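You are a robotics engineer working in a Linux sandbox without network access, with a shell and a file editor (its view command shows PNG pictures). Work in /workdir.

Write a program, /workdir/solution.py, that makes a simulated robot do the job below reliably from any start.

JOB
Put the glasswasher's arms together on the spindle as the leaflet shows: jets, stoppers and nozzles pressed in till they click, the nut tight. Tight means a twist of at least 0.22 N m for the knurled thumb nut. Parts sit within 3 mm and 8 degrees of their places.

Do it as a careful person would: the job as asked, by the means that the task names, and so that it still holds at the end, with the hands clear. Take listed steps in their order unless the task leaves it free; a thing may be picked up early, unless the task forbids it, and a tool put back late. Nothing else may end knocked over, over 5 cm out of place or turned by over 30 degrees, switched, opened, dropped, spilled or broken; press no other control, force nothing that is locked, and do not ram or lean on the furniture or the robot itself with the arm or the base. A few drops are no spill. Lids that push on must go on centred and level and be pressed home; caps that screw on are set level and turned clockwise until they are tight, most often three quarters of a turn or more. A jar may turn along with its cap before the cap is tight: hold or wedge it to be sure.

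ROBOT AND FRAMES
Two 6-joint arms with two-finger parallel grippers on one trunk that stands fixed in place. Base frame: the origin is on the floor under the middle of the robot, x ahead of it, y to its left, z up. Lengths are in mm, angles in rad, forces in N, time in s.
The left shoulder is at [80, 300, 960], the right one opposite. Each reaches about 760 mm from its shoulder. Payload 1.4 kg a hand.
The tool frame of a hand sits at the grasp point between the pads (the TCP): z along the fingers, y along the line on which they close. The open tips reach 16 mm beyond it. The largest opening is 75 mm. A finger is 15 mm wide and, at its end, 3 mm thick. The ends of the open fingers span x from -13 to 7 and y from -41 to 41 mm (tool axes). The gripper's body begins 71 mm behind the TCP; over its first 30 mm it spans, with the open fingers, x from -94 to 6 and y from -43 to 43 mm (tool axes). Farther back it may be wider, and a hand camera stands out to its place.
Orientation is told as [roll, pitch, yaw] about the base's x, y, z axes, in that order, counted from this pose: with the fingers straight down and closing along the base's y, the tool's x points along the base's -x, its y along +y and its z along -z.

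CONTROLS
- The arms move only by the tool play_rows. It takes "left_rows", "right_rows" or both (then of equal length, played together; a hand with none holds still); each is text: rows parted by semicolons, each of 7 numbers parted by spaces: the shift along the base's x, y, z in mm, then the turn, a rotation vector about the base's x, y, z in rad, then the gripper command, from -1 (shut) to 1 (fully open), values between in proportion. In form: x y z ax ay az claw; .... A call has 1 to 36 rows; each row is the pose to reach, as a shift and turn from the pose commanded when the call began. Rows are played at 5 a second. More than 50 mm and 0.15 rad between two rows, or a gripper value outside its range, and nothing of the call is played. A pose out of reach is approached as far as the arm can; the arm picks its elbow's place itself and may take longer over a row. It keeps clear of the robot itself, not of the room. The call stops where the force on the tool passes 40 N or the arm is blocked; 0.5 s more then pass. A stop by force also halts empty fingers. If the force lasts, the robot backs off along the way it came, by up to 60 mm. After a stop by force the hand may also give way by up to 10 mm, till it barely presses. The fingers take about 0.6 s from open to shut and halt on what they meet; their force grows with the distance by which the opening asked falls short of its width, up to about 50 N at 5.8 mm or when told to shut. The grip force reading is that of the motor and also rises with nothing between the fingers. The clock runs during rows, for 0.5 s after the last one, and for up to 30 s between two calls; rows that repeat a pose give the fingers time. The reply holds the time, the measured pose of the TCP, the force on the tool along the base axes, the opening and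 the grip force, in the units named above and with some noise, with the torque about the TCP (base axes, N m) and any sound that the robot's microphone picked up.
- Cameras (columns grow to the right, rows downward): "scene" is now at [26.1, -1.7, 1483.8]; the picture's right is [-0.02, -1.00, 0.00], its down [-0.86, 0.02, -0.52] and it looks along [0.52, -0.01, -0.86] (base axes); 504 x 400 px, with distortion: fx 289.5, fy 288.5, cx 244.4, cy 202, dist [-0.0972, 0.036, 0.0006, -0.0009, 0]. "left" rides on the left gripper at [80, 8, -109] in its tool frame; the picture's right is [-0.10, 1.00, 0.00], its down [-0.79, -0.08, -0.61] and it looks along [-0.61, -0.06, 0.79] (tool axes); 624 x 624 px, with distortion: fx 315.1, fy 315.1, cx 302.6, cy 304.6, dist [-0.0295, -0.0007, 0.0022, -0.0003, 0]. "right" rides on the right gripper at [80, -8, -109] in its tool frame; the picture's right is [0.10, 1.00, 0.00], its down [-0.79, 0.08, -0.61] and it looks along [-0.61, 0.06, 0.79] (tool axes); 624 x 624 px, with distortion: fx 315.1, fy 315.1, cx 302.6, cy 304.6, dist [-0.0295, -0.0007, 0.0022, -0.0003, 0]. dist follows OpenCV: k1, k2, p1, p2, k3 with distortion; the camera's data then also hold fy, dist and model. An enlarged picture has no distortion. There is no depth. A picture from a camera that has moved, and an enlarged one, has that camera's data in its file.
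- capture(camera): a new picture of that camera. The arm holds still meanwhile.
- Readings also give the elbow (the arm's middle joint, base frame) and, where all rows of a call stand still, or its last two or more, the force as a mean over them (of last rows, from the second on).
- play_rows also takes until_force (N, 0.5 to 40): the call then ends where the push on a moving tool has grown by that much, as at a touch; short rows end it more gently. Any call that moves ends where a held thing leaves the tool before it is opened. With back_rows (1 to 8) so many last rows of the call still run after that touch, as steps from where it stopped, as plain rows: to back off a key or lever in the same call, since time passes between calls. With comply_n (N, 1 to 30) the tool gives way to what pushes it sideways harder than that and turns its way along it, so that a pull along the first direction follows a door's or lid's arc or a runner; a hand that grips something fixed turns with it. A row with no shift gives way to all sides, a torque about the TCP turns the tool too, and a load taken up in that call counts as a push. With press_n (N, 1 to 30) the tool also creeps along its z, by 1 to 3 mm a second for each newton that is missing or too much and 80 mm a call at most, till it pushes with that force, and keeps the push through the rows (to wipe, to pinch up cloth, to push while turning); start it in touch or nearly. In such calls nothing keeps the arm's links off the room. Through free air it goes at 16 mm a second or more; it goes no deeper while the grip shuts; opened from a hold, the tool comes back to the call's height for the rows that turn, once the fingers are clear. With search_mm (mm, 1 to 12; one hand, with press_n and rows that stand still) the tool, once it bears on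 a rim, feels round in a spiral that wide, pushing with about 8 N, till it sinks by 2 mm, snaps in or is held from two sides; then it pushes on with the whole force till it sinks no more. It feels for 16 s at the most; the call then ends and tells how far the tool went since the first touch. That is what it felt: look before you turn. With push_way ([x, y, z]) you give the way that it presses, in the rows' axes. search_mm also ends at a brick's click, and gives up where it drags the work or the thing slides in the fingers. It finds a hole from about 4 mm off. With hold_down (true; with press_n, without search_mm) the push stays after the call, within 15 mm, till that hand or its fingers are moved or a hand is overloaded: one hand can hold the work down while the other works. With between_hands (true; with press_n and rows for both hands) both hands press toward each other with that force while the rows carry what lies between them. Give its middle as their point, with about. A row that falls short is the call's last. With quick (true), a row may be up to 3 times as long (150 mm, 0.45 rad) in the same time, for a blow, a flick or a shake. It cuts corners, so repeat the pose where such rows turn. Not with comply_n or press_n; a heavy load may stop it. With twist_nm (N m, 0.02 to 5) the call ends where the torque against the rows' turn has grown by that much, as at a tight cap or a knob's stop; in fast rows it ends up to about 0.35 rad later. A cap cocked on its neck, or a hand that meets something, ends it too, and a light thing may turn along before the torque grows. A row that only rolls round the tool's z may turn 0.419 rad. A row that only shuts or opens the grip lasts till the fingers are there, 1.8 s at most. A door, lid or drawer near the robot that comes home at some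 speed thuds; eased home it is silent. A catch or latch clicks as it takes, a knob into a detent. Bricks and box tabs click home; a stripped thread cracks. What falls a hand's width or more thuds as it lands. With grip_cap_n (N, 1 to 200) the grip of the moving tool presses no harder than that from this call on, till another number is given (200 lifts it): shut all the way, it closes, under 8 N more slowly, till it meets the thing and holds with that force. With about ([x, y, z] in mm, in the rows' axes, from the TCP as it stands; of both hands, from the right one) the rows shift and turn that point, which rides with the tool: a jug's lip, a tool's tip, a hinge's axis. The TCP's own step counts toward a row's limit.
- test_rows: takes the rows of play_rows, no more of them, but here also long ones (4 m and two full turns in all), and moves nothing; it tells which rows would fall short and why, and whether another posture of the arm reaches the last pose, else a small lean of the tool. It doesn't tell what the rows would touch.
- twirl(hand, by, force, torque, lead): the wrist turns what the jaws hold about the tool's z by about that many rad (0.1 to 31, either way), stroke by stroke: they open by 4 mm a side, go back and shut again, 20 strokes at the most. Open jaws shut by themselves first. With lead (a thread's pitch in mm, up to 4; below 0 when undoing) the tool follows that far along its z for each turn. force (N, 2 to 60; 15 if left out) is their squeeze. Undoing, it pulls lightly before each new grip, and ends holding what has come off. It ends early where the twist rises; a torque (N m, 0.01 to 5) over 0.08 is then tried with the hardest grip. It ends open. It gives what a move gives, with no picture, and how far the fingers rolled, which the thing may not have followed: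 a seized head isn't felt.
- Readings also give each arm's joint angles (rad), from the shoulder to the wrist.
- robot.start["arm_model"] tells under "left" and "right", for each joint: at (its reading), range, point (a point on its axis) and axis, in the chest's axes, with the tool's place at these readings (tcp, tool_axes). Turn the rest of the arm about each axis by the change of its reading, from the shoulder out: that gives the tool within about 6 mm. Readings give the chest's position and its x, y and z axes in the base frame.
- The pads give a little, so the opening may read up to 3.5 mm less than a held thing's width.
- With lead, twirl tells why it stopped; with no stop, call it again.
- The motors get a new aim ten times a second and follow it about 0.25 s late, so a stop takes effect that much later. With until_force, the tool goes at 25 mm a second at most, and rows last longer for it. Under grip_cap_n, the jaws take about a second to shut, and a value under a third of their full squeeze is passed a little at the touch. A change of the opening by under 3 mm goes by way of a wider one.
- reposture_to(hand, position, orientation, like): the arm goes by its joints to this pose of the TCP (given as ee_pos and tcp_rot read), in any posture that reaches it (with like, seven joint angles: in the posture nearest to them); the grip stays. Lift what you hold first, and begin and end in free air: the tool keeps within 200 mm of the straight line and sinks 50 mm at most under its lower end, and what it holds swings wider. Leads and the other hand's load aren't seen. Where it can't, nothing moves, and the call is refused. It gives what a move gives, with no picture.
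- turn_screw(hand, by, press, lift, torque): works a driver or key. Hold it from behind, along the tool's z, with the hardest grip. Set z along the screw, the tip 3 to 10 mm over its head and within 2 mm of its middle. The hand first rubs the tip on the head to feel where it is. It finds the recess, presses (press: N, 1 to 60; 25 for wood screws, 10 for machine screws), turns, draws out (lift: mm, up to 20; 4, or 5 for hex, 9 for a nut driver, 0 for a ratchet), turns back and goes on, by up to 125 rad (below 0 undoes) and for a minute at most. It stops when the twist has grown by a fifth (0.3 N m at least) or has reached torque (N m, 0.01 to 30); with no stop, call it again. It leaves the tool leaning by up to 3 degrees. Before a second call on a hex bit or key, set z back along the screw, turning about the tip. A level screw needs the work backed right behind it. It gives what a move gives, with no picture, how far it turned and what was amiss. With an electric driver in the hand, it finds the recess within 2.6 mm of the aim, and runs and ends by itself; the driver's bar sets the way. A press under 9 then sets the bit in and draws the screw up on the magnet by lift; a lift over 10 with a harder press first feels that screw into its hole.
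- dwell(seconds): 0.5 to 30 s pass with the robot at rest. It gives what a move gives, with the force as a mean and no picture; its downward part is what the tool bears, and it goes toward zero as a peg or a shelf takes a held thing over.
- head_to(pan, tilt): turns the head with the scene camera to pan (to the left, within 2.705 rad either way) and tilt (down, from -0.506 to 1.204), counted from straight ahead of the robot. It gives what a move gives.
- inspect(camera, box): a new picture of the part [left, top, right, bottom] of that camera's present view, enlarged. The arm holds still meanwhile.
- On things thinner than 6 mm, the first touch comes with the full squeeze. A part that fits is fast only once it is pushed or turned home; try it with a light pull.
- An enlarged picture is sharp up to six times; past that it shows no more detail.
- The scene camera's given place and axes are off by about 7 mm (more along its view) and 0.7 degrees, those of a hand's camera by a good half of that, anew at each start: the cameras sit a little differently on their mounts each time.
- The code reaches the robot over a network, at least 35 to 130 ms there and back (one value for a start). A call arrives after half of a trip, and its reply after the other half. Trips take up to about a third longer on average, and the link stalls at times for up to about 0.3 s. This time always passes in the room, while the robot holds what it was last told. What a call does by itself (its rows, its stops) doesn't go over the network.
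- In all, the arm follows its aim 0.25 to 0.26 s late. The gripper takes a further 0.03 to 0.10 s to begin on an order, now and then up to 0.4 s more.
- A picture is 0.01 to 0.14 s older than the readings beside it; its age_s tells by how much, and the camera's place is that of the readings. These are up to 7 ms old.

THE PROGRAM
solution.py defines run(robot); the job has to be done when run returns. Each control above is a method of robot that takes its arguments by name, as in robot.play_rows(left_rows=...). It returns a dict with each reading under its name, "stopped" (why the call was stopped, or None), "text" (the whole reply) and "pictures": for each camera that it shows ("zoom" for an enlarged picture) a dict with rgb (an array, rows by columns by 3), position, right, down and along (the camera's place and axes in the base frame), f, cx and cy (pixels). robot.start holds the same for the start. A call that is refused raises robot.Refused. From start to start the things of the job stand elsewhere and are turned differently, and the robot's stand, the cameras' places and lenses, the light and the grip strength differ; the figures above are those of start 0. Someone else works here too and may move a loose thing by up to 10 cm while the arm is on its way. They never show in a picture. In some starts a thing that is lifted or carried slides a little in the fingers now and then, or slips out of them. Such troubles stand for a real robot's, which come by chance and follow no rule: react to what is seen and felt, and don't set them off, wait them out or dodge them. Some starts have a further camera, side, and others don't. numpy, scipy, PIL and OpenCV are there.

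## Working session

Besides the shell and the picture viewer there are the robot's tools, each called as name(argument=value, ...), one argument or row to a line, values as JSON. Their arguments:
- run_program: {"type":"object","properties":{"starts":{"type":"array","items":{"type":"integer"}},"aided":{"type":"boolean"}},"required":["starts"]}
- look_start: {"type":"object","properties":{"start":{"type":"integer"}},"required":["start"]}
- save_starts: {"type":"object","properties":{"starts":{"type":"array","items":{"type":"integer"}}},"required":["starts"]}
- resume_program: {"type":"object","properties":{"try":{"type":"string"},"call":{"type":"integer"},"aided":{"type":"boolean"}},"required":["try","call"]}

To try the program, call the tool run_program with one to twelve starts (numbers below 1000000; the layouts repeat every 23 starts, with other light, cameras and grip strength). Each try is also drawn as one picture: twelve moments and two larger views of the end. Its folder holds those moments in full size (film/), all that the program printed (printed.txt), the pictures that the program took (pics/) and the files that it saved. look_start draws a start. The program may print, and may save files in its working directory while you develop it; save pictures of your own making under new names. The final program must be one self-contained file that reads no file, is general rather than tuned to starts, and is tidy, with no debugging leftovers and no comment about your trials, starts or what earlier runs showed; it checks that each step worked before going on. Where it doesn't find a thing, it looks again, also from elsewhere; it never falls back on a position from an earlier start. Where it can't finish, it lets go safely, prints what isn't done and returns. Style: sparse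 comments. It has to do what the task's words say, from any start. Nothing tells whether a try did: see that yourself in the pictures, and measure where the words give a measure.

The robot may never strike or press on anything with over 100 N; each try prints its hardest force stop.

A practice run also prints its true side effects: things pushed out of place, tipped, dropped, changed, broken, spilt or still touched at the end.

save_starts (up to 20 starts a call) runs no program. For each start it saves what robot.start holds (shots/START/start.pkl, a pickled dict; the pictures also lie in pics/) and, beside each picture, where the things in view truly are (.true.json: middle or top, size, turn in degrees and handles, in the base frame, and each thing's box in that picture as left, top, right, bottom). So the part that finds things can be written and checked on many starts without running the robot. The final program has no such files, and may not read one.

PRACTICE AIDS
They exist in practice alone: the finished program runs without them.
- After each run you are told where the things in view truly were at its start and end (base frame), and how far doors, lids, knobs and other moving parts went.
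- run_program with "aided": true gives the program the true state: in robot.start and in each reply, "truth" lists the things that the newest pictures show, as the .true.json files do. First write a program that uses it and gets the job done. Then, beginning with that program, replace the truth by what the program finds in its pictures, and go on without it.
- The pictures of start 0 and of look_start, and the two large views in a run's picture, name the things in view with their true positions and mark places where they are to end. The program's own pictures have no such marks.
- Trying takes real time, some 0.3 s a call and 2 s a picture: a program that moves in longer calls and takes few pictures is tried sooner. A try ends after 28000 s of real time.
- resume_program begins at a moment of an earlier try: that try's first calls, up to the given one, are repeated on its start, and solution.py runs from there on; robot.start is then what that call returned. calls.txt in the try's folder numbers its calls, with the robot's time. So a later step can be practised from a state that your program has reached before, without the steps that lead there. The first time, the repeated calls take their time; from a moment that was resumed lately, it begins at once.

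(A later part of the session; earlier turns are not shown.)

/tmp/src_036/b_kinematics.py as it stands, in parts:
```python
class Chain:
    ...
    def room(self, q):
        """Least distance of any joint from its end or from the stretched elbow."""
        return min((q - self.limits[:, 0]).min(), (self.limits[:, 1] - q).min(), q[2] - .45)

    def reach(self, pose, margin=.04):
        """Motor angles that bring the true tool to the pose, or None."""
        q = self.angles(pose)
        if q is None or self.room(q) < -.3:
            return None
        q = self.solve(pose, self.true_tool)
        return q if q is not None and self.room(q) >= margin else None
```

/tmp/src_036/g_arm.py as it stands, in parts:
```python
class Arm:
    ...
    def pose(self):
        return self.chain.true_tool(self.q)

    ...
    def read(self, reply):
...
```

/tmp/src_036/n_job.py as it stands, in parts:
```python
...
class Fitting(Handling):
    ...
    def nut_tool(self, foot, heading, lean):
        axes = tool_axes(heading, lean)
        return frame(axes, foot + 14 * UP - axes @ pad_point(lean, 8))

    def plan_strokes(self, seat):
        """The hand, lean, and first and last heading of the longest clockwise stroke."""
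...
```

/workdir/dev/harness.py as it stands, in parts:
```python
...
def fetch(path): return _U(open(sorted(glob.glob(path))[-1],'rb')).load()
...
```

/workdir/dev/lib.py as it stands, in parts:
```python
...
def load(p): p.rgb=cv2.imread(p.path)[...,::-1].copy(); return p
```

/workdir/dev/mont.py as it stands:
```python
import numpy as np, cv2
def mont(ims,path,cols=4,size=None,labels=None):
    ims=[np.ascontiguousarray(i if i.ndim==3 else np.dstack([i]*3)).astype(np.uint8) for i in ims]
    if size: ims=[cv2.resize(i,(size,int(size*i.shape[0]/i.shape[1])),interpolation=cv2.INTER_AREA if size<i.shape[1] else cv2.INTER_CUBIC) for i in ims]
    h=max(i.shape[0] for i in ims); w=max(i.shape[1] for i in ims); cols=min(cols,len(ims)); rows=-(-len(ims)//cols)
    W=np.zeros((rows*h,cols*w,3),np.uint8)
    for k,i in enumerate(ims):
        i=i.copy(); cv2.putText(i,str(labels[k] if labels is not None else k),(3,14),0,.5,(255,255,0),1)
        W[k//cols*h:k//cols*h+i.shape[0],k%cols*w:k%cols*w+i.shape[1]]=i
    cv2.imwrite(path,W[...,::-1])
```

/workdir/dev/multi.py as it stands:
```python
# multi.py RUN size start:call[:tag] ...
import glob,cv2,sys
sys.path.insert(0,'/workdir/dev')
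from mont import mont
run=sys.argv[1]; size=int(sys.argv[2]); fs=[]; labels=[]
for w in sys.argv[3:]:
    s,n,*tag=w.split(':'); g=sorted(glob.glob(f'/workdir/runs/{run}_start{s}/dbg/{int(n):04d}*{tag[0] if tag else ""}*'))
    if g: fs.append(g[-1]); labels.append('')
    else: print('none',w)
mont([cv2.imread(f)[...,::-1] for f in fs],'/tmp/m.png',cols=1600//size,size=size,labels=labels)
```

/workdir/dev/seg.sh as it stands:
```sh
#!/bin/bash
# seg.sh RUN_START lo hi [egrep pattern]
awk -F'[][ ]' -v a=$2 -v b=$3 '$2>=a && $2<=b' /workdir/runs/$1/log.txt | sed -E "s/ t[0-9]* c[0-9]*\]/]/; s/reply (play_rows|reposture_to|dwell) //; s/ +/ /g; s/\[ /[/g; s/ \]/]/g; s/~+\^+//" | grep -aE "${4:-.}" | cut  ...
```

```bash
cd /workdir && for s in 1 2 5 17; do echo "== $s"; grep -a "strokes\|stroke done" runs/036_start$s/log.txt | cut -c1-110 | sed -n '1p;$p'; grep -ac "stroke done" runs/036_start$s/log.txt; grep -a "  stroke " runs/036_start$s/log.txt | tail -9 | sed -E 's/ +/ /g' | cut -c1-110; done
```

```text
== 1
[471 t1006 c231] strokes left 42.00 40.00 -95.00
[610 t1370 c247] stroke done 112.50 height 1.44 turns 5.94 True
16
[602 t1355 c246] stroke -22.50 T [ 0.01 -0.16 0.05] F [ 3.11 -2.67 1.03] 33.90
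[603 t1357 c246] stroke -33.75 T [ 0.02 -0.16 0.09] F [ 3.71 -3.1 0.44] 33.90
[604 t1359 c246] stroke -45.00 T [0.07 0.21 0.09] F [ 4.27 -3.33 0.75] 33.90
[605 t1361 c246] stroke -56.25 T [-0.13 -0.05 0.04] F [ 3.5 -2.61 0.64] 33.80
[606 t1362 c246] stroke -67.50 T [-0.04 0.21 0.06] F [ 4.93 -2.83 0.31] 33.80
[607 t1364 c246] stroke -78.75 T [-0.2 -0.11 0.06] F [-3.65 1.35 1.56] 33.80
[608 t1366 c246] stroke -90.00 T [0.03 0.2 0.17] F [-3.46 0.34 2.11] 33.80
[609 t1368 c246] stroke -101.25 T [-0.05 -0.09 0.3 ] F [-4.89 0.96 1.77] 33.80
[610 t1370 c247] stroke -112.50 T [ 0.12 -0.31 0.65] F [-7.18 -0.34 1.91] 33.80
== 2
[674 t1613 c463] strokes right 42.00 90.00 -40.00
[831 t2010 c484] stroke done 70.91 height 0.72 turns 5.97 True
17
[818 t1984 c483] stroke -106.36 T [-0.19 0.05 0.12] F [-2.27 -2.46 1.25] 33.80
[819 t1986 c483] stroke -118.18 T [-0.1 0.08 0.09] F [-2.58 -2.55 1.1 ] 33.70
[820 t1988 c483] stroke -130.00 T [-0.11 0.2 0.06] F [-2.9 -3.3 1.08] 33.70
[826 t2001 c484] stroke -11.82 T [0.09 0. 0.06] F [4.78 0.96 1.84] 34.50
[827 t2003 c484] stroke -23.64 T [ 0.12 -0.09 0.08] F [4.37 0.73 1.63] 34.50
[828 t2005 c484] stroke -35.45 T [-0.01 0.16 0.1 ] F [4.58 1.33 1.69] 34.50
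[829 t2006 c484] stroke -47.27 T [ 0.11 -0.04 0.16] F [4.43 1.03 1.45] 34.50
[830 t2008 c484] stroke -59.09 T [0.1 0.04 0.24] F [4.43 1.16 1.72] 34.50
[831 t2010 c484] stroke -70.91 T [0.12 0.04 0.5 ] F [-2.2 -3.07 2.15] 34.40
== 5
[438 t932 c234] strokes right 0.00 135.00 -35.00
[552 t1241 c257] stroke done 90.67 height 2.08 turns 5.92 True
13
[539 t1214 c255] stroke -170.00 T [-0.17 0.15 0.06] F [5.32 1.2 2.29] 34.00
[545 t1229 c257] stroke -11.33 T [0.01 0.1 0.06] F [-2.5 -1.72 1.31] 33.90
[546 t1231 c257] stroke -22.67 T [ 0.19 -0.51 0.05] F [-3.85 -1.79 1.36] 33.80
[547 t1232 c257] stroke -34.00 T [-0.12 0.01 0.04] F [-2.75 -0.47 1.61] 33.80
[548 t1234 c257] stroke -45.33 T [-0.06 0.18 0.06] F [-2.57 -0.37 1.2 ] 33.80
[549 t1236 c257] stroke -56.67 T [-0.08 0.17 0.07] F [-3.6 -0.74 1.4 ] 33.80
[550 t1238 c257] stroke -68.00 T [0.05 0.29 0.13] F [-3.67 -0.73 0.87] 33.70
[551 t1240 c257] stroke -79.33 T [0.03 0.18 0.33] F [-3.56 -0.8 0.79] 33.70
[552 t1241 c257] stroke -90.67 T [0.03 0.11 0.73] F [-3.4 -1.47 1.05] 33.90
== 17
[558 t1204 c273] strokes right 42.00 90.00 -25.00
[750 t1654 c296] stroke done 103.50 height 0.13 turns 6.04 True
19
[742 t1640 c296] stroke -11.50 T [0.13 0.08 0.05] F [5.93 1.88 0.61] 34.00
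[743 t1641 c296] stroke -23.00 T [ 0.16 -0.08 0.09] F [4.29 1.51 1.09] 34.00
[744 t1643 c296] stroke -34.50 T [-0.06 0.13 0.08] F [4.45 1.94 1.2 ] 34.00
[745 t1645 c296] stroke -46.00 T [-0.05 0.23 0.09] F [4.65 2.23 0.6 ] 34.00
[746 t1647 c296] stroke -57.50 T [-0.09 0.24 0.08] F [5.77 2.56 1.23] 34.00
[747 t1649 c296] stroke -69.00 T [ 0.15 -0.05 0.13] F [-4.1 -3.58 2.29] 34.00
[748 t1650 c296] stroke -80.50 T [-0.02 0.16 0.37] F [-2.9 -3.23 1.76] 34.00
[749 t1652 c296] stroke -92.00 T [0.06 0.18 0.43] F [-2.63 -4.39 1.79] 33.50
[750 t1654 c296] stroke -103.50 T [0.22 0.17 0.93] F [-1.85 -6.08 1.46] 33.50
```

```bash
cd /workdir && cat > /tmp/t1.py <<'E'
exec(open('/workdir/dev/lib.py').read())
for run,n in(('036_start0','0435'),('036_start11','0462'),('036_start4','05')):
    job=fetch(f'runs/{run}/keep/{n}*_step.pkl')
    seat=job.steps[7][0]
    hand,lean,first,last=job.plan_strokes(seat)
    print(hand.side,lean/DEG,first/DEG,last/DEG,hand.chain.limits.T)
    for h in (0,9.5,20,34):
        for hd in (first,(first+last)/2,last):
            t=job.nut_tool(seat.pose[:3,3]+h*UP,hd,lean); q=hand.chain.reach(t,-.3)
            print(h,round(hd/DEG),q,None if q is None else round(hand.chain.room(q),3))
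E
python3 /tmp/t1.py
```

```text
right 42.0 95.0 -40.0 [[-2.58 -1.54  0.03 -1.54  0.03 -2.06]
 [ 3.02  2.06  3.05  1.54  3.11  2.06]]
0 95 [ 0.32  1.1   0.62  1.23  0.86 -1.23] 0.168
0 28 [0.47 0.64 1.52 0.26 1.57 0.02] 1.072
0 -40 [0.63 1.1  0.62 1.23 2.28 1.27] 0.17
9.5 95 [ 0.32  1.12  0.56  1.28  0.86 -1.23] 0.108
9.5 28 [0.47 0.63 1.5  0.29 1.57 0.02] 1.052
9.5 -40 [0.63 1.11 0.56 1.27 2.28 1.27] 0.11
20 95 [ 0.32  1.14  0.47  1.34  0.86 -1.23] 0.018
20 28 [0.47 0.62 1.48 0.32 1.57 0.02] 1.029
20 -40 [0.62 1.13 0.47 1.34 2.28 1.27] 0.022
34 95 None None
34 28 [0.47 0.6  1.45 0.37 1.57 0.02] 0.996
34 -40 None None
left 42.0 25.0 -85.0 [[-2.58 -1.54  0.03 -1.54  0.03 -2.06]
 [ 3.02  2.06  3.05  1.54  3.11  2.06]]
0 25 [0.68 1.1  0.64 1.05 2.21 1.02] 0.186
0 -30 [0.55 0.75 1.35 0.33 1.58 0.05] 0.898
0 -85 [ 0.42  1.04  0.76  0.94  0.93 -0.9 ] 0.312
9.5 25 [0.68 1.11 0.58 1.1  2.21 1.02] 0.132
9.5 -30 [0.55 0.74 1.33 0.36 1.58 0.05] 0.877
9.5 -85 [ 0.41  1.04  0.72  0.98  0.93 -0.9 ] 0.271
20 25 [0.68 1.13 0.5  1.16 2.21 1.02] 0.054
20 -30 [0.55 0.73 1.3  0.4  1.58 0.05] 0.853
20 -85 [ 0.41  1.05  0.67  1.03  0.93 -0.9 ] 0.218
34 25 [0.68 1.23 0.24 1.32 2.21 1.02] -0.21
34 -30 [0.55 0.71 1.27 0.44 1.58 0.05] 0.817
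34 -85 [ 0.41  1.07  0.58  1.1   0.93 -0.9 ] 0.129
right 42.0 100.0 -45.0 [[-2.58 -1.54  0.03 -1.54  0.03 -2.06]
 [ 3.02  2.06  3.05  1.54  3.11  2.06]]
0 100 [ 0.33  1.11  0.6   1.24  0.82 -1.39] 0.153
0 28 [ 0.48  0.59  1.6   0.16  1.55 -0.02] 1.146
0 -45 [0.64 1.1  0.61 1.25 2.28 1.35] 0.158
9.5 100 [ 0.33  1.12  0.54  1.29  0.82 -1.39] 0.088
9.5 28 [ 0.48  0.58  1.58  0.19  1.55 -0.02] 1.126
9.5 -45 [0.64 1.11 0.54 1.3  2.28 1.35] 0.094
20 100 [ 0.33  1.15  0.44  1.36  0.82 -1.39] -0.011
20 28 [ 0.48  0.57  1.55  0.23  1.55 -0.02] 1.103
20 -45 [0.64 1.14 0.45 1.37 2.28 1.35] -0.003
34 100 None None
34 28 [ 0.48  0.55  1.52  0.28  1.55 -0.02] 1.07
34 -45 None None
```

```bash
cd /workdir && W=150 dev/seg.sh 036_start5 660 720 | grep -v line_up | head -90
```

```text
[661] lower 20 [-1.44 0.18 18.88] [-0.06 0.3 -0.03] F [-4.77 -0.52 -0.75]
[662] lower 13 [-0.36 -0.89 11.91] [-0.01 0.28 -0.18] F [4.85 1.13 0.36]
[663] hold nozzle 0.82 [-0.01 0.22 0.53] [-0.2 0.94 -0.05]
[663] aim 0.69 [1.66 0.14 0.78]
[663] truth nozzle right [560.0, -199.0, 862.0] 3 -150.00 believed [1.33 0.11 11.96] seat [553.21 -202.64 840.5] tool T[553.9 -202.7 876.5] h15 l20 st
[665] swung 6 [-2.21 -0.15 0.14] F [-3.5 -1.2 4.5]
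[666] pushed nudge [-2.67 -0.25 0.31] F [3.58 0.03 2.52]
[667] pushed push [-2.58 0.08 -1.01] F [-5.89 -1.85 4.9]
[668] twist -30.00 [-0.51 -0.57 2.73] F [-4.31 -1.72 3.49]
[669] hold nozzle 0.67 [-0.05 -0.17 -0.37] [0.32 0.58 0.04]
[669] aim 0.88 [0.44 -0.13 0.2]
[672] lower 20 [-0.19 -0.04 21.35] [-0.13 0.01 -0.1] F [-3.98 -0.38 -0.15]
[673] lower 13 [-0.64 -0.1 12.17] [-0.14 0.05 -0.1] F [4.53 1.27 0.16]
[674] hold nozzle 0.81 [-0.25 0.26 0.14] [0.02 -0.24 -0.07]
[674] aim 0.69 [1.46 0.59 0.6]
[674] truth nozzle right [560.0, -199.0, 862.0] 2 -150.00 believed [0.89 0.07 12.48] seat [553.21 -202.64 840.5] tool T[553.1 -202.4 877.] h15 l21 sta
[677] swung 7 [-0.61 -0.9 -0.04] F [-3.2 0. 3.6]
[678] pushed nudge [-2.26 -1.34 0.13] F [3.15 1.18 2.93]
[679] pushed push [-2.61 -1.41 -1.28] F [-4.35 -0.12 6.24]
[680] twist -30.00 [-1.65 1.33 2.67] F [-4.44 -1.11 4.23]
[681] hold nozzle 0.65 [-0.01 -0.45 -0.35] [0.52 0.66 0.09]
[681] aim 0.89 [0.6 -0.38 0.33]
[683] !! trouble Trouble('it does not go in') 
[683] !! recover Trouble it does not go in
[685] carry T[298.1 -2.3 763.1] h60 l23 drop 0.00
[687] hold nozzle 0.77 [-0.12 0.16 0.35] [0.14 -0.39 -0.05]
[688] lower 8.00 [-3.39 -3.11 4.35] [-0.76 0.19 -0.24] F [-0.07 -0.25 1.41]
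[689] lower -1.50 [0.11 -0.25 2.35] [-0.2 -0.27 -0.33] F [-2.46 -2.4 4.46]
[692] measure nozzle@[300. 0. 740.] yaw0.0 tilt0.0 0.96 [0.51 2.19 1.25] [-0.1 -0. -0.] True
[692] == fit nozzle [553.21 -202.64 840.5] 0.13
[692] grip right nozzle@[300.5 2.2 741.3] yaw-0.0 tilt0.1 T[297.9 -0.4 766.5] h45 l12 open 28.00 lift [0. 0. 40.]
[695] measure nozzle@[300.5 2.2 741.3] yaw-0.0 tilt0.1 0.95 [0.47 0.23 0.26] [-0.06 0.01 -0.] True
[696] stage 0.55 [-0.02 -0.24 -0.86]
[697] stage 0.20 [0.18 -0.13 0.63]
[698] stage 0 [-0.08 0.62 0.13]
[698] at grasp [-0.08 0.62 0.13] [0.1 0.24 0.21]
[699] measure nozzle@[301. 2.4 741.5] yaw-0.0 tilt0.2 0.84 [-0.27 -0.07 -0.26] [-0.02 0.04 -0.] True
[700] closed 12.20 57.60 width 14.00
[702] hold nozzle 0.79 [0.11 0.05 0.56] [0.57 -0.72 0.]
[702] carry T[550.2 -203.4 865.4] h15 l11 drop 0.00
[704] hold nozzle 0.92 [-0.24 -0.22 -0.38] [-0.18 0.18 0.03]
[705] lower 20 [1.37 0.56 21.66] [0.15 -0.12 0.23] F [0.49 -0.01 1.12]
[706] lower 13 [-0.18 0.24 8.18] [0.05 0.33 0.23] F [5.73 0.99 0.95]
[707] hold nozzle 0.93 [-0.04 0.19 0.15] [-0.12 0.89 -0.02]
[707] aim 0.78 [2.53 1.25 1.19]
[707] truth nozzle right [556.0, -200.0, 858.0] 1 -135.00 believed [-1.13 -0.53 7.15] seat [553.21 -202.64 840.5] tool T[552. -202.7 873.9] h15 l11 st
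[714] swung 0 [0.1 -0.22 -0.69] F [-2.7 -0.2 0.2]
[715] pushed nudge [-1.61 -0.58 -0.87] F [4.58 1.19 3.29]
[716] pushed push [-1.33 -0.52 -1.58] F [-3.62 -0.79 4.35]
[717] twist -30.00 [-0.71 -1.04 1.44] F [-5.41 -0.88 1.66]
[717] entered nozzle right T[551.6 -201.7 869.2] h-15 l12 0 None [-1.2 -1.14 -3.56]
[718] push 5 [-0.56 -0.68 2.97] [-6.48 -1.96 4.53]
[719] push 9 [-0.83 -0.65 1.32] [-1.81 -1.26 9.02]
```

```bash
cd /workdir && W=190 dev/seg.sh 036_start5 720 790 | grep -v "line_up\|stage" | head -60; grep -a "== fit noz" runs/036_start5/log.txt; python3 dev/multi.py 036 420 5:663:aim 5:669:aim 5:707:aim 5:72:proud 2>&1 | tail -3; ls runs/036_start5/dbg | tail -30
```

```text
[723] protrusion nozzle 0.83 0.55 [0.14 0.16 3.78] clicked False
[723] truth nozzle right [556.0, -200.0, 855.0] 1 -165.00 believed None seat [553.21 -202.64 840.5] tool T[553. -200.9 903.4] h-15 l13 stand []
[723] press on right T[554.4 -201.8 878.3] h-15 l22
[726] lower 14.00 [0.4 0.34 14.19] [0.24 -0.24 -0.05] F [-0.11 0.2 1.25]
[727] lower 7.00 [0.82 0.39 6.81] [0.2 -0.15 -0.05] F [2.69 0.71 1.09]
[728] measure nozzle@[555.1 -202. 840.5] yaw0.0 tilt0.0 0.91 [-0.29 -1.19 3.66] [0.77 4.29 -0.] True
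[732] touched [0.83 0.15 1.94] [-1.2 -0.9 2.5]
[733] push 5 [7.67 0.36 -2.08] [3.48 0.34 5.53]
[734] push 9 [6.67 0.36 -2.76] [1.44 -0.88 2.08]
[735] push 14 [5.54 0.69 -3.81] [1.96 -1.13 5.13]
[738] protrusion nozzle 0.88 0.27 [0.08 -0. 1.47] clicked False
[738] truth nozzle right [559.0, -200.0, 854.0] 19 -166.00 believed None seat [553.21 -202.64 840.5] tool T[562.7 -202.2 906.6] h-15 l24 stand []
[738] press on right T[555.6 -203.3 881.9] h-15 l22
[741] lower 14.00 [2.36 0.05 17.34] [0.14 -0.41 -0.11] F [-4.08 -0.6 -0.16]
[742] lower 7.00 [1.14 0.19 7.61] [0.09 -0.2 -0.06] F [4.82 0.62 0.4]
[743] measure nozzle@[554.8 -203.2 844.2] yaw0.0 tilt4.4 0.89 [-0.12 0.2 1.15] [-4.59 5.75 -0.] True
[748] touched [1.31 -0.18 0.71] [-0.5 -0.1 2.2]
[749] push 5 [1.01 0.14 -0.73] [4.25 -0.22 4.87]
[750] push 9 [1.52 0.26 -2.56] [-2.48 -0.56 7.6]
[751] push 14 [0.92 0.13 -3.21] [4.07 0.62 10.64]
[754] protrusion nozzle 0.85 0.26 [-0.01 -0. 1.77] clicked False
[754] truth nozzle right [560.0, -200.0, 854.0] 22 -166.00 believed None seat [553.21 -202.64 840.5] tool T[559.7 -201.1 908.] h-15 l23 stand []
[754] == fit nozzle [376.71 -202.81 840.5] 0.57
[754] grip right nozzle@[458.4 -380.6 740.1] yaw0.0 tilt0.0 T[454.6 -382.8 765.5] h30 l22 open 28.00 lift [0. 0. 40.]
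[757] measure nozzle@[458.4 -380.6 740.1] yaw0.0 tilt0.0 0.96 [-0.8 0.79 0.1] [-0.01 0.08 -0.] True
[762] at grasp [-0.37 -0.17 -0.03] [-0.11 -0.12 -0.13]
[763] measure nozzle@[457.6 -379.8 740.2] yaw-0.0 tilt0.1 0.81 [-0.29 0.11 0.02] [0.04 0.07 0.] True
[764] closed 12.40 56.80 width 14.00
[766] hold nozzle 0.77 [-0.16 -0.2 0.02] [1.12 -1.61 -0.]
[766] carry T[372.5 -203.8 865.3] h15 l20 drop 0.00
[768] hold nozzle 0.79 [-0.16 -0.2 -0.23] [0.12 -0.37 -0.01]
[769] lower 20 [-0.04 -1.18 18.11] [-0.15 0.19 -0.35] F [0.01 0.67 1.2]
[770] lower 13 [-0.09 0.62 16.07] [-0. -0.14 -0.19] F [2.52 0.23 0.09]
[771] hold nozzle 0.82 [-0.19 -0.21 -0.04] [-0.12 0.42 -0.01]
[771] aim 0.69 [1.83 0.66 0.23]
[771] truth nozzle right [382.0, -199.0, 867.0] 2 -3.00 believed [0.27 0.52 15.79] seat [376.71 -202.81 840.5] tool T[375. -202.2 881.6] h15 l20 stand []
[775] swung 0 [-0.79 -0.06 -0.87] F [-3.2 -0.8 4.8]
[776] pushed nudge [-0.93 -0.29 -1.18] F [1.43 0.76 3.97]
[777] pushed push [-1.47 -0.61 -3.6] F [-0.81 -0.92 10.31]
[777] entered nozzle right T[373.2 -203.2 868.2] h15 l20 0 twist [-1.47 -0.61 -3.6]
[778] push 5 [-1.1 -0.58 2.62] [-3.76 -1.59 8.32]
[779] {'heard': 'snap'}
[779] push 9 [-1.92 -0.71 -0.93] [-0.31 -1.3 12.9]
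[783] protrusion nozzle 0.86 0.89 [0.04 -0.08 0.67] clicked True
[783] truth nozzle right [381.0, -200.0, 851.0] 1 -3.00 believed None seat [376.71 -202.81 840.5] tool T[372.9 -203.3 895.3] h15 l20 stand []
[783] == fit nozzle [608.71 -202.59 840.5] 3.95
[783] grip right nozzle@[347.3 -606.4 739.8] yaw-0.0 tilt0.0 T[340.5 -608.2 763.6] h15 l45 open 20.00 lift [0. 0. 40.]
[786] measure nozzle@[347.3 -606.4 739.8] yaw-0.0 tilt0.0 0.91 [-0.6 1.97 0.19] [0.05 0.08 0.] True
[789] at grasp [-0.08 -0.53 0.07] [-0.41 -0.07 0.16]
[790] measure nozzle@[346.7 -604.4 740.] yaw0.0 tilt0.1 0.84 [0.05 -0.31 -0.42] [0.01 0.04 -0.] True
[555 t1247 c258] == fit nozzle [ 432.21 -202.76  840.5 ] 0.12
[580 t1292 c262] == fit nozzle [ 553.21 -202.64  840.5 ] 0.41
[692 t1508 c289] == fit nozzle [ 553.21 -202.64  840.5 ] 0.13
[754 t1613 c297] == fit nozzle [ 376.71 -202.81  840.5 ] 0.57
[783 t1666 c303] == fit nozzle [ 608.71 -202.59  840.5 ] 3.95
none 5:72:proud
0695_69_measure.jpg
0699_70_measure.jpg
0702_71_hold.jpg
0704_72_hold.jpg
0707_73_hold.jpg
0707_74_aim.jpg
0723_75_proud.jpg
0728_76_measure.jpg
0738_77_proud.jpg
0743_78_measure.jpg
0754_79_proud.jpg
0757_80_measure.jpg
0763_81_measure.jpg
0766_82_hold.jpg
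0768_83_hold.jpg
0771_84_hold.jpg
0771_85_aim.jpg
0783_86_proud.jpg
0786_87_measure.jpg
0790_88_measure.jpg
0793_89_hold.jpg
0795_90_hold.jpg
0798_91_hold.jpg
0798_92_aim.jpg
0803_93_hold.jpg
0803_94_aim.jpg
0808_95_hold.jpg
0808_96_aim.jpg
0817_97_proud.jpg
meta.pkl
```

```bash
cd /workdir && python3 dev/multi.py 036 420 5:663:aim 5:669:aim 5:707:aim 5:723:proud 5:743:measure 5:754:proud 2>&1 | tail -3; W=190 dev/seg.sh 036_start5 555 662 | grep -a "aim\|truth\|swung\|entered\|heard\|protr" | head -60
```

```text
[570] aim 0.66 [2.27 0.29 0.83]
[570] truth nozzle right [438.0, -199.0, 865.0] 1 -62.00 believed [0.65 0.75 14.8] seat [432.21 -202.76 840.5] tool T[431. -202.7 881.7] h15 l11 stand []
[572] swung 0 [-1.05 0.04 -1.09] F [-2.9 -0.5 5.]
[574] entered nozzle right T[429. -203.6 869.1] h15 l10 0 twist [-1.47 -0.16 -3.91]
[576] {'heard': 'snap'}
[580] protrusion nozzle 0.84 0.86 [-0.01 -0.11 1.19] clicked True
[580] truth nozzle right [436.0, -200.0, 851.0] 2 -62.00 believed None seat [432.21 -202.76 840.5] tool T[428. -203.9 897.] h15 l10 stand []
[595] aim 0.75 [2.22 0.35 0.79]
[595] truth nozzle right [557.0, -199.0, 861.0] 2 -150.00 believed [-0.89 -0.17 11.02] seat [553.21 -202.64 840.5] tool T[551.1 -203. 876.5] h15 l20 stand []
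[599] swung 0 [0.42 0.21 0.39] F [-4.8 -0.1 2.8]
[603] aim 0.72 [0.22 -0.16 0.03]
[608] aim 0.71 [1.86 0.64 0.33]
[608] truth nozzle right [560.0, -199.0, 863.0] 2 -150.00 believed [1.94 0.44 13.8] seat [553.21 -202.64 840.5] tool T[553.9 -202.1 878.4] h15 l20 stand []
[609] swung 1 [0.39 0.17 1.] F [-5.1 -0.5 2.2]
[613] aim 0.76 [0.17 -0.39 -0.05]
[618] aim 0.71 [1.97 0.33 0.32]
[618] truth nozzle right [560.0, -198.0, 863.0] 2 -150.00 believed [2. 1.39 13.71] seat [553.21 -202.64 840.5] tool T[554.2 -201.2 878.3] h15 l20 stand []
[622] swung 2 [1.47 -0.96 1.02] F [-4.2 -1. 2.9]
[626] aim 0.73 [0.29 -0.37 0.02]
[631] aim 0.71 [1.86 0.53 0.37]
[631] truth nozzle right [561.0, -198.0, 862.0] 2 -150.00 believed [2.03 1.4 13.25] seat [553.21 -202.64 840.5] tool T[554.5 -201.1 877.7] h15 l20 stand []
[632] swung 3 [0.42 1.18 1.36] F [-3.2 -0.3 3.2]
[636] aim 0.71 [0.27 -0.06 0.08]
[641] aim 0.70 [1.6 0.86 0.3]
[641] truth nozzle right [560.0, -199.0, 863.0] 2 -150.00 believed [1.47 0.04 13.76] seat [553.21 -202.64 840.5] tool T[553.9 -202.4 878.3] h15 l20 stand []
[643] swung 4 [-1.04 -0.43 0.73] F [-1.2 0.1 2.7]
[647] aim 0.89 [0.51 -0.12 0.23]
[652] aim 0.71 [1.74 0.59 0.27]
[652] truth nozzle right [560.0, -199.0, 863.0] 2 -150.00 believed [0.79 -0.34 14.38] seat [553.21 -202.64 840.5] tool T[553.1 -202.8 878.5] h15 l21 stand []
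[654] swung 5 [2.15 -0.08 1.4] F [-2.2 -0.8 4.2]
[658] aim 0.72 [0.56 -0.17 -0.39]
```

View /tmp/m.png

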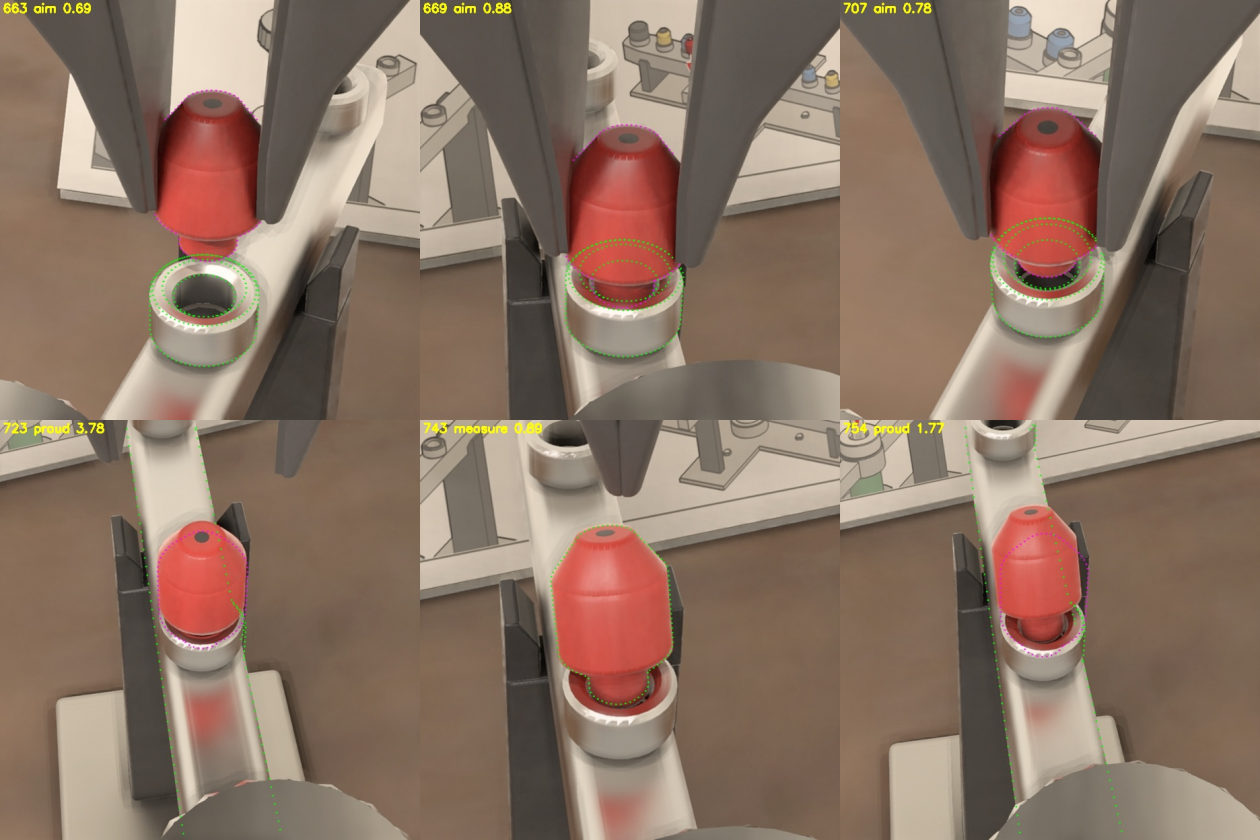

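```bash
cd /workdir && ls runs/036_start5 shots | head -60; ls shots/5/pics 2>/dev/null; python3 - <<'E'
import json,glob
for f in glob.glob('/workdir/shots/5/pics/*scene*.true.json')[:1]:
    for t in json.load(open(f)): print(t) if 'stand' in str(t) or 'arm' in t.get('name','') else None
E
```

```text
runs/036_start5:
arr
calls.txt
dbg
film
film.png
keep
lags.pkl
log.txt
pics
printed.txt
solution.py

shots:
0
1
10
11
12
13
14
15
16
17
18
19
2
3
4
5
6
7
8
9
000_left.json
000_left.png
000_left.true.json
000_right.json
000_right.png
000_right.true.json
000_scene.json
000_scene.png
000_scene.true.jsonTraceback (most recent call last):
  File "<stdin>", line 3, in <module>
AttributeError: 'str' object has no attribute 'get'
```

```bash
cd /workdir && cat src/d_models.py src/e_edges.py
```

```text
@lru_cache(64)
def gripper_at(opening):
    waist = [(6, 0, -10.5), (6, 8.1, -10.5), (-24, 0, -10.5), (-32, 5.5, -10.5)]
    tip = [(6, 0, 16), (6, 2.8, 16.4), (-5.3, 0, 16), (-9, 2.8, 15.5), (-18, 0, 1), *waist]
    blade = [(6, 0, -52), (6, 25, -52), (-50, 0, -52), (-94, 22, -52), (-62, 12, -32), *waist]
    root = [(x, y, z) for x in (-94, 6) for y in (3, 26) for z in (-50, -69)]
    solids = [Solid((np.array(piece) + [0, opening / 2, 0]) * [1, side, 1], "black")
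              for piece in (tip, blade, root) for side in (-1, 1)]
    camera = box((-12, 12), (-20, 20), (-12, 12), None).points @ turn([0, 37.7 * DEG, 0]) + [87, 0, -118.5]
    return solids + [box((-94, 7), (-43, 43), (-61, -88), None), box((-94, -70), (-43, 43), (-88, -110), None),
                     lathe([(30, -88), (30, -185)], None, x=-44), box((-20, 85), (-12, 12), (-116, -129), None),
                     Solid(camera, None)]


def gripper(opening):
    """The gripper's pieces in the tool frame: fingertips, blades, roots, body, and last the camera."""
    return gripper_at(round(opening * 5) / 5)


@lru_cache(1)
def gripper_skin():
    """Points on the shut gripper, the way each moves as it opens, and the berth each is given."""
    pieces = zip(gripper(0), [2.5] * 2 + [7] * 2 + [11] * 7, [-1, 1] * 3 + [0] * 5)
    skins = [(solid.skin(spacing), way) for solid, spacing, way in pieces]
    points = np.vstack([skin for skin, _ in skins])
    ways = np.concatenate([np.full(len(skin), way) for skin, way in skins])
    return points, ways[:, None] * vec(0, .5, 0), np.clip((4 - points[:, 2]) / 15, 0, 4)


class Kind:
    """A kind of thing. Its frame stands on its foot; a long thing lies along x."""

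    def __init__(self, name, colour, solids, count=1, waist=None, stem=0., sockets=(), weight=0.):
        self.name, self.colour, self.solids, self.count, self.weight = name, colour, solids, count, weight
        self.waist, self.stem, self.sockets = waist, stem, sockets  # waist: the heights fit to be gripped
        points = np.vstack([solid.points for solid in solids])
        self.height, self.radius = points[:, 2].max(), norm(points[:, :2]).max()
        self.centre, self.half = (points.max(0) + points.min(0)) / 2, np.ptp(points, axis=0) / 2
        self.round = self.radius < 20

    @cached_property
    def skin(self):
        return np.vstack([solid.skin(4 if self.round else 7) for solid in self.solids])


def plug(name, colour, count, stem, shoulder, profile):
    peg = lathe([(stem - .7, 0), (stem, .7), (stem, shoulder + .4)], colour)
    body = lathe([(profile[0][0] - .6, shoulder), (profile[0][0], shoulder + .6), *profile], colour)
    return Kind(name, colour, [peg, body], count, (shoulder + .6, profile[0][1]), shoulder)


def wash_arm():
    sockets = [(side * x, 26.) for x in (50, 83, 116, 149) for side in (-1, 1)]
    rings = [disc(11.2, 17.4, z, "grey", x, 6.7, 1.2) if abs(x) > 140 else disc(9.5, 17.4, z, "grey", x, 4.95, 1.2)
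             for x, z in sockets]
    return Kind("wash arm", "grey", [bar([(139, 17), (167, 12)], 0, 18, 3, "grey"),
                                     disc(22, 0, 22, "grey", bore=6.6), *rings],
                waist=(1, 17), sockets=sockets, weight=1.2)


def rinse_arm():
    sockets = [(side * x, 23.) for x in (60.5, 116) for side in (-1, 1)]
    rings = [disc(7, 15.4, z, "", x, 4) for x, z in sockets]
    return Kind("rinse arm", "grey", [bar([(135, 6.7)], 2, 16, 1, ""), disc(17, 0, 18, "", bore=6.7), *rings],
                waist=(3, 15), sockets=sockets, weight=1.8)


def stand():
    solids = [bar([(30, 150)], 0, 5, 1.5, "grey"), bar([(115, 30)], 0, 5, 1.5, "grey"), disc(22, 4, 19.5, ""),
              lathe([(6, 19), (6, 110.5)], ""), lathe([(4.95, 110), (4.95, 128), (3.8, 130)], "")]
    for order, at, half, seat in (([1, 0, 2], 133, 22.7, 30.5), ([0, 1, 2], 88, 12.75, 85.8)):
        horn = [(half, seat), (half - 4.8, seat), (half - 4.8, seat + 5.5), (half - 1.5, seat + 11), (half, seat + 11)]
        block = [(y, z) for y in (-half, half) for z in (5, seat)]
        for outline in (block, horn, [(-y, z) for y, z in horn]):
            solids += [Solid(np.array([(side * at + x, y, z) for x in (-4.8, 4.8) for y, z in outline])[:, order], "black")
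                       for side in (-1, 1)]
    bolts = [lathe([(5, 4), (5, 8)], None, x, y) for x, y in ((55, 0), (-55, 0), (0, 70), (0, -70))]
    return Kind("stand", "grey", solids + bolts)


BLUE = plug("blue jet", "blue", 4, 4.7, 6.6, [(8, 17), (5, 21.1)])
YELLOW = plug("yellow jet", "yellow", 2, 4.7, 6.6, [(8, 17), (5, 21.1)])
NOZZLE = plug("nozzle", "red", 4, 3.65, 6, [(7, 16.2), (3.6, 21)])
STOPPER = plug("stopper", "black", 2, 6.45, 7, [(10.45, 17.2), (9, 18.8)])
BUSH = Kind("bush", "white", [disc(16, 0, 12, "white", bore=6.5)], 2, (.6, 11.4))
SLEEVE = Kind("sleeve", "green", [disc(12.5, 0, 30, "green", bore=6.5)], 1, (.6, 29.4))
NUT = Kind("nut", "grey", [disc(17.8, 4.3, 18, "", bore=5.1, chamfer=.8, bevel=.8), lathe([(12, 0), (12, 4.5)], None)],
           1, (5, 17.4), weight=1.3)
WASH, RINSE, STAND = wash_arm(), rinse_arm(), stand()
RACK = Kind("rack", "white", [box((-80, 80), (-100, 100), (1.5, 20), "grey")])
LEAFLET = Kind("leaflet", "white", [box((0, 4), (-212, 212), (0, 300), "grey")])
LEAFLET_LEAN = frame(turn([0, 30 * DEG, 0]))
PLATFORM = Kind("platform", None, [box((-300, 175), (-440, 440), (0, 865), None)])
SPINDLE_TOP = 130.
FIXTURES = [STAND, RACK, LEAFLET]
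PARTS = [WASH, RINSE, BLUE, YELLOW, NOZZLE, SLEEVE, BUSH, NUT, STOPPER]


def flipped(kind, pose):
    return pose @ frame(turn([np.pi, 0, 0]), kind.height * UP)


def resting(kind, place, yaw, pitch=0., roll=0.):
    """The pose of a thing thus turned whose middle is over a place and whose lowest point is level with it."""
    axes = turn(yaw * UP) @ turn([0, pitch, 0]) @ turn([roll, 0, 0])
    return frame(axes, place - np.r_[(axes @ kind.centre)[:2], (kind.skin @ axes[2]).min()])


def smooth_step(values, low, high):
    return np.clip((values - low) / (high - low), 0, 1)


def likeness(rgb, colour, white):
    """How much each pixel looks like the named colour, from 0 to 1."""
    r, g, b = np.moveaxis((rgb + np.float32(6)) / white, -1, 0)
    top, low = np.maximum(np.maximum(r, g), b), np.minimum(np.minimum(r, g), b)
    if colour == "blue":
        return smooth_step(b / r, 1.25, 1.7)
    if colour == "red":
        return smooth_step(r / np.maximum(g, b), 1.75, 2.3) * smooth_step(g / b, 1.7, 1.35)
    if colour == "yellow":
        return smooth_step(g / b, 1.45, 1.95) * smooth_step(r / g, 1.95, 1.6)
    if colour == "green":
        return smooth_step(g / np.maximum(r, b), 1.08, 1.3)
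    if colour == "black":
        return smooth_step(r / b, 1.26, 1.1) * smooth_step(top / low, 1.5, 1.3) * smooth_step(top, 1.75, 1.3)
    if colour == "white":
        return smooth_step(top / low, 1.3, 1.15) * smooth_step(low, 1.5, 2.1)
    return smooth_step(r / g, 1.19, 1.1) * smooth_step(top / low, 1.55, 1.35) * smooth_step(low, .8, 1.15)


def resample(picture, corners, spacing):
    """Samples along a closed polygon, evenly spaced in the picture: points in space and their directions.

    The corners are given in the camera's axes, and so are the results.
    """
    pixels = corners[:, :2] / corners[:, 2:] * picture.f
    lengths = norm(np.roll(pixels, -1, 0) - pixels) + 1e-6
    ends = np.cumsum(lengths)
    count = int(np.clip(ends[-1] / spacing, 12, 1500))
    along = (np.arange(count) + .5) * ends[-1] / count
    index = np.searchsorted(ends, along)
    first, last = corners[index], np.roll(corners, -1, 0)[index]
    left = (ends[index] - along) / lengths[index]
    share = (1 - left) * first[:, 2] / ((1 - left) * first[:, 2] + left * last[:, 2])
    return first + (last - first) * share[:, None], unit(last - first)


def in_front(points, depth=25.):
    """Corners of the part of a convex solid that lies beyond a depth."""
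    ahead, behind = points[points[:, 2] >= depth], points[points[:, 2] < depth, None]
    cuts = behind + (ahead - behind) * (depth - behind[..., 2:]) / (ahead[:, 2:] - behind[..., 2:])
    return np.vstack([ahead, cuts.reshape(-1, 3)])


def outline(picture, solids, pose, hidden_by=(), spacing=5.):
    """The edges that a thing shows: points and directions in its own frame, and their colours."""
    camera = inverse(pose) @ picture.pose
    eye, back, found = camera[:3, 3], inverse(camera), []
    for solid in solids:
        local = in_front(apply(back, solid.points))
        if len(local) < 4 or solid.colour is None:
            continue
        hull = cv2.convexHull((local[:, :2] / local[:, 2:] * picture.f).astype(np.float32), returnPoints=False).ravel()
        curves = [(local[hull], solid.colour)]
        for r, z, x, y in solid.rims + solid.fine_rims * (picture.f > 600):
            ring = apply(back, circle(r, z, x, y))
            if eye[2] - z > max(5, .08 * norm(ring[0])) and ring[:, 2].min() > 25:
                curves.append((ring, ""))
        for number, (corners, colour) in enumerate(curves):
            points, ways = resample(picture, corners, spacing)
            points, ways = apply(camera, points), ways @ camera[:3, :3].T
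            pixels = picture.project(apply(pose, points))
            keep = picture.shows(pixels, 6)
            if picture.blocked is not None:
                keep &= sample(picture.blocked, pixels[None])[0] == 0
            if number == 1 and picture.f > 600:  # the near side of a bore lies behind its lip
                rays = unit(eye - points)
                keep &= (rays * unit((points - solid.centre) * [1, 1, 0])).sum(1) < rays[:, 2]
            found.append((points[keep], ways[keep], np.full(keep.sum(), colour, object), np.full(keep.sum(), solid)))
    if not found:
        return np.zeros((0, 3)), np.zeros((0, 3)), np.zeros(0, object)
    points, ways, colours, owners = map(np.concatenate, zip(*found))
    keep = in_sight(picture, apply(pose, points), hidden_by)
    for solid in solids:
        keep &= (owners == solid) | (solid.crossing(eye, points) > np.where(colours == solid.colour, 1e9, 1.002))
    return points[keep], ways[keep], colours[keep]


def in_sight(picture, points, hidden_by):
    keep = np.ones(len(points), bool)
    for solids, pose in hidden_by:
        back = inverse(pose)
        eye, local = apply(back, picture.eye), apply(back, points)
        for solid in solids:
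            keep &= solid.crossing(eye, local) > 1
    return keep


def find_edges(picture, points, ways, colours, reach):
    """Looks across each edge for the likeliest step: its pixel, the normal and its strength."""
    pixels = picture.project(points)
    along = unit(picture.project(points + .2 * ways) - pixels)
    normals = np.c_[along[:, 1], -along[:, 0]]
    step = max(.5, reach / 20)
    sheen = int(.7 * picture.f / picture.local(points)[:, 2].mean() / step)  # a glossy thing pales toward its outline
    offsets = np.arange(-reach - (8 + sheen) * step, reach + 8.1 * step, step)
    lines = pixels[:, None] + offsets[:, None] * normals[:, None]
    profile = np.mean([sample(picture.rgb, lines + k * along[:, None]) for k in (-1.5, 0, 1.5)], 0, np.float32)
    slope = ndimage.gaussian_filter1d(profile, max(.8 / step, 1.), axis=1, order=1)
    strength = norm(slope) / step
    weight = np.sqrt(strength / (profile.mean(-1) + 30))
    for colour in set(colours) - {""}:
        rows = colours == colour
        inside = ndimage.uniform_filter1d(likeness(profile[rows], colour, picture.white), 3, axis=1)
        contrast = [np.roll(inside, within, 1) - np.roll(inside, -4, 1) for within in (4, 4 + sheen)]
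        weight[rows] *= .15 + np.maximum(np.maximum(contrast[0], .8 * contrast[1]), 0)
    if picture.blocked is not None:
        weight *= sample(picture.blocked, lines) == 0
    peak = (strength >= np.roll(strength, 1, 1)) & (strength > np.roll(strength, -1, 1)) & (np.abs(offsets) <= reach)
    score = weight * peak * np.exp(-.5 * (offsets / reach) ** 2)
    best = np.clip(score.argmax(1), 1, len(offsets) - 2)
    rows = np.arange(len(best))
    a, b, c = (strength[rows, best + k] for k in (-1, 0, 1))
    shift = offsets[best] + step * np.clip(.5 * (a - c) / np.minimum(a - 2 * b + c, -1e-6), -.5, .5)
    return pixels + shift[:, None] * normals, normals, smooth_step(score[rows, best], .03, .16)


def fit_pose(views, solids, pose, spread, reaches, pivot=(0, 0, 0), prior=None):
    """Fits a thing's pose to its edges in several pictures.

    views holds (picture, what hides it) pairs, spread the prior's deviations (shift of the pivot, then
    turn), and reaches the search widths in mm. Returns the pose, the share of its edges that are seen
    where they belong, and the covariance.
    """
    prior = pose if prior is None else prior
    spread = np.asarray(spread, float)
    stiffness = np.linalg.inv(spread) if spread.ndim == 2 else np.diag(spread ** -2.)
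    hinge = frame(position=pivot)
    share, hessian = 0., stiffness
    for reach in reaches:
        edges = []
        for picture, hidden_by in views:
            scale = picture.f / max(picture.local(apply(pose, pivot))[2], 60)
            points, ways, colours = outline(picture, solids, pose, hidden_by)
            if len(points) > 5:
                width = max(reach * scale, 2.)
                found = find_edges(picture, apply(pose, points), ways @ pose[:3, :3].T, colours, width)
                edges.append((picture, points, width, max(1., .3 * scale), *found))
        if not edges:
            return pose, 0., np.linalg.inv(stiffness)
        for softness in (.6, .35, .25, .2):
            centre = apply(pose, pivot)
            hessian, gradient = stiffness.copy(), stiffness @ gap(pose @ hinge, prior @ hinge)
            good = total = 0
            for picture, points, width, near, pixels, normals, strength in edges:
                world = apply(pose, points)
                local = picture.local(world)
                miss = ((picture.project(world) - pixels) * normals).sum(1)
                slope = np.c_[normals, -(normals * local[:, :2]).sum(1) / local[:, 2]] * (picture.f / local[:, 2:])
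                slope = slope @ picture.pose[:3, :3].T
                jacobian = np.c_[slope, np.cross(world - centre, slope)]
                weight = strength / (1 + (miss / max(softness * width, .6 * near)) ** 2) ** 2
                weight /= (.5 * near) ** 2 * (4 + len(points) / 25)
                hessian += jacobian.T * weight @ jacobian
                gradient += jacobian.T @ (weight * miss)
                good, total = good + strength @ np.exp(-.8 * (miss / near) ** 2), total + len(points)
            step = -np.linalg.solve(hessian, gradient)
            pose = moved(pose @ hinge, step[:3], step[3:]) @ inverse(hinge)
            share = good / total
    return pose, share, np.linalg.inv(hessian)


def likely_poses(view, solids, pose, spread, pivot, count=4):
    """The distinct few poses round this one whose edges best meet the picture's, sought from coarse to fine."""
    picture, centre, hinge = view[0], apply(pose, pivot), frame(position=pivot)
    points, ways, _ = outline(picture, solids, pose, view[1], 11.)
    if len(points) < 10:
        return []
    points, scale = apply(pose, points), picture.f / picture.local(centre)[2]
    x, y = unit(picture.project(points + .2 * ways @ pose[:3, :3].T) - picture.project(points)).T[..., None]
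    image, random, seeds = np.log(picture.rgb + np.float32(30)), np.random.default_rng(0), np.zeros((1, 6))
    for blur, scatter, kept in ((1.2, 1., 16), (.7, .25, 12), (.4, .1, count)):
        blur = max(blur * scale, 2)
        slopes = [cv2.Sobel(cv2.GaussianBlur(image, (0, 0), blur), -1, *order, scale=blur / 4) for order in ((1, 0), (0, 1))]
        sizes = np.resize(seeds, (1200, 6)) + scatter * random.normal(size=(1200, 6))
        offsets = sizes @ spread.T
        turns = Rotation.from_rotvec(offsets[:, 3:]).as_matrix()
        pixels = picture.project((points - centre) @ turns.swapaxes(1, 2) + centre + offsets[:, None, :3])
        right, down = (sample(slope, pixels) for slope in slopes)
        steps = np.maximum(norm(right * y - down * x) - 2 * norm(right * x + down * y), 0) * picture.shows(pixels)
        scores = (steps / (steps + .1)).mean(1) * (1 - .01 * (sizes ** 2).sum(1))
        seeds = np.zeros((kept, 6))
        for seed in seeds:
            seed[:] = sizes[scores.argmax()]
            scores[norm(pixels - pixels[scores.argmax()]).mean(1) < max(2 * blur, 1.5 * scale)] = -1
    return [moved(pose @ hinge, *np.split(spread @ seed, 2)) @ inverse(hinge) for seed in seeds]


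def close_fit(view, solids, pose, spread, pivot, depth=1.5):
    """Fits a pose in a close-up: from the expected one and, unless that fits well, from others round it.

    The apparent size tells the distance only to within depth, so the expected pose has its say in that.
    """
    spread = np.diag(spread) if np.ndim(spread) == 1 else spread
    ray, covariance = unit(apply(pose, pivot) - view[0].eye), spread @ spread.T
    weights = np.linalg.solve(covariance[:3, :3], ray)
    covariance[:3, :3] += 2 * depth ** 2 * np.outer(ray, ray)
    best, share, _ = fit_pose([view], solids, pose, covariance, (1.2, .8, .6), pivot)
    for start in likely_poses(view, solids, pose, 1.3 * spread, pivot) if share < .82 else ():
        found = fit_pose([view], solids, start, covariance, (2.2, 1.3, .8, .6), pivot, pose)
        if found[1] > share + .03:
            best, share, _ = found
        if share > .7:
            break
    shift = apply(best, pivot) - apply(pose, pivot)
    return moved(best, -ray * (shift @ weights) / (ray @ weights + depth ** -2)), share
```

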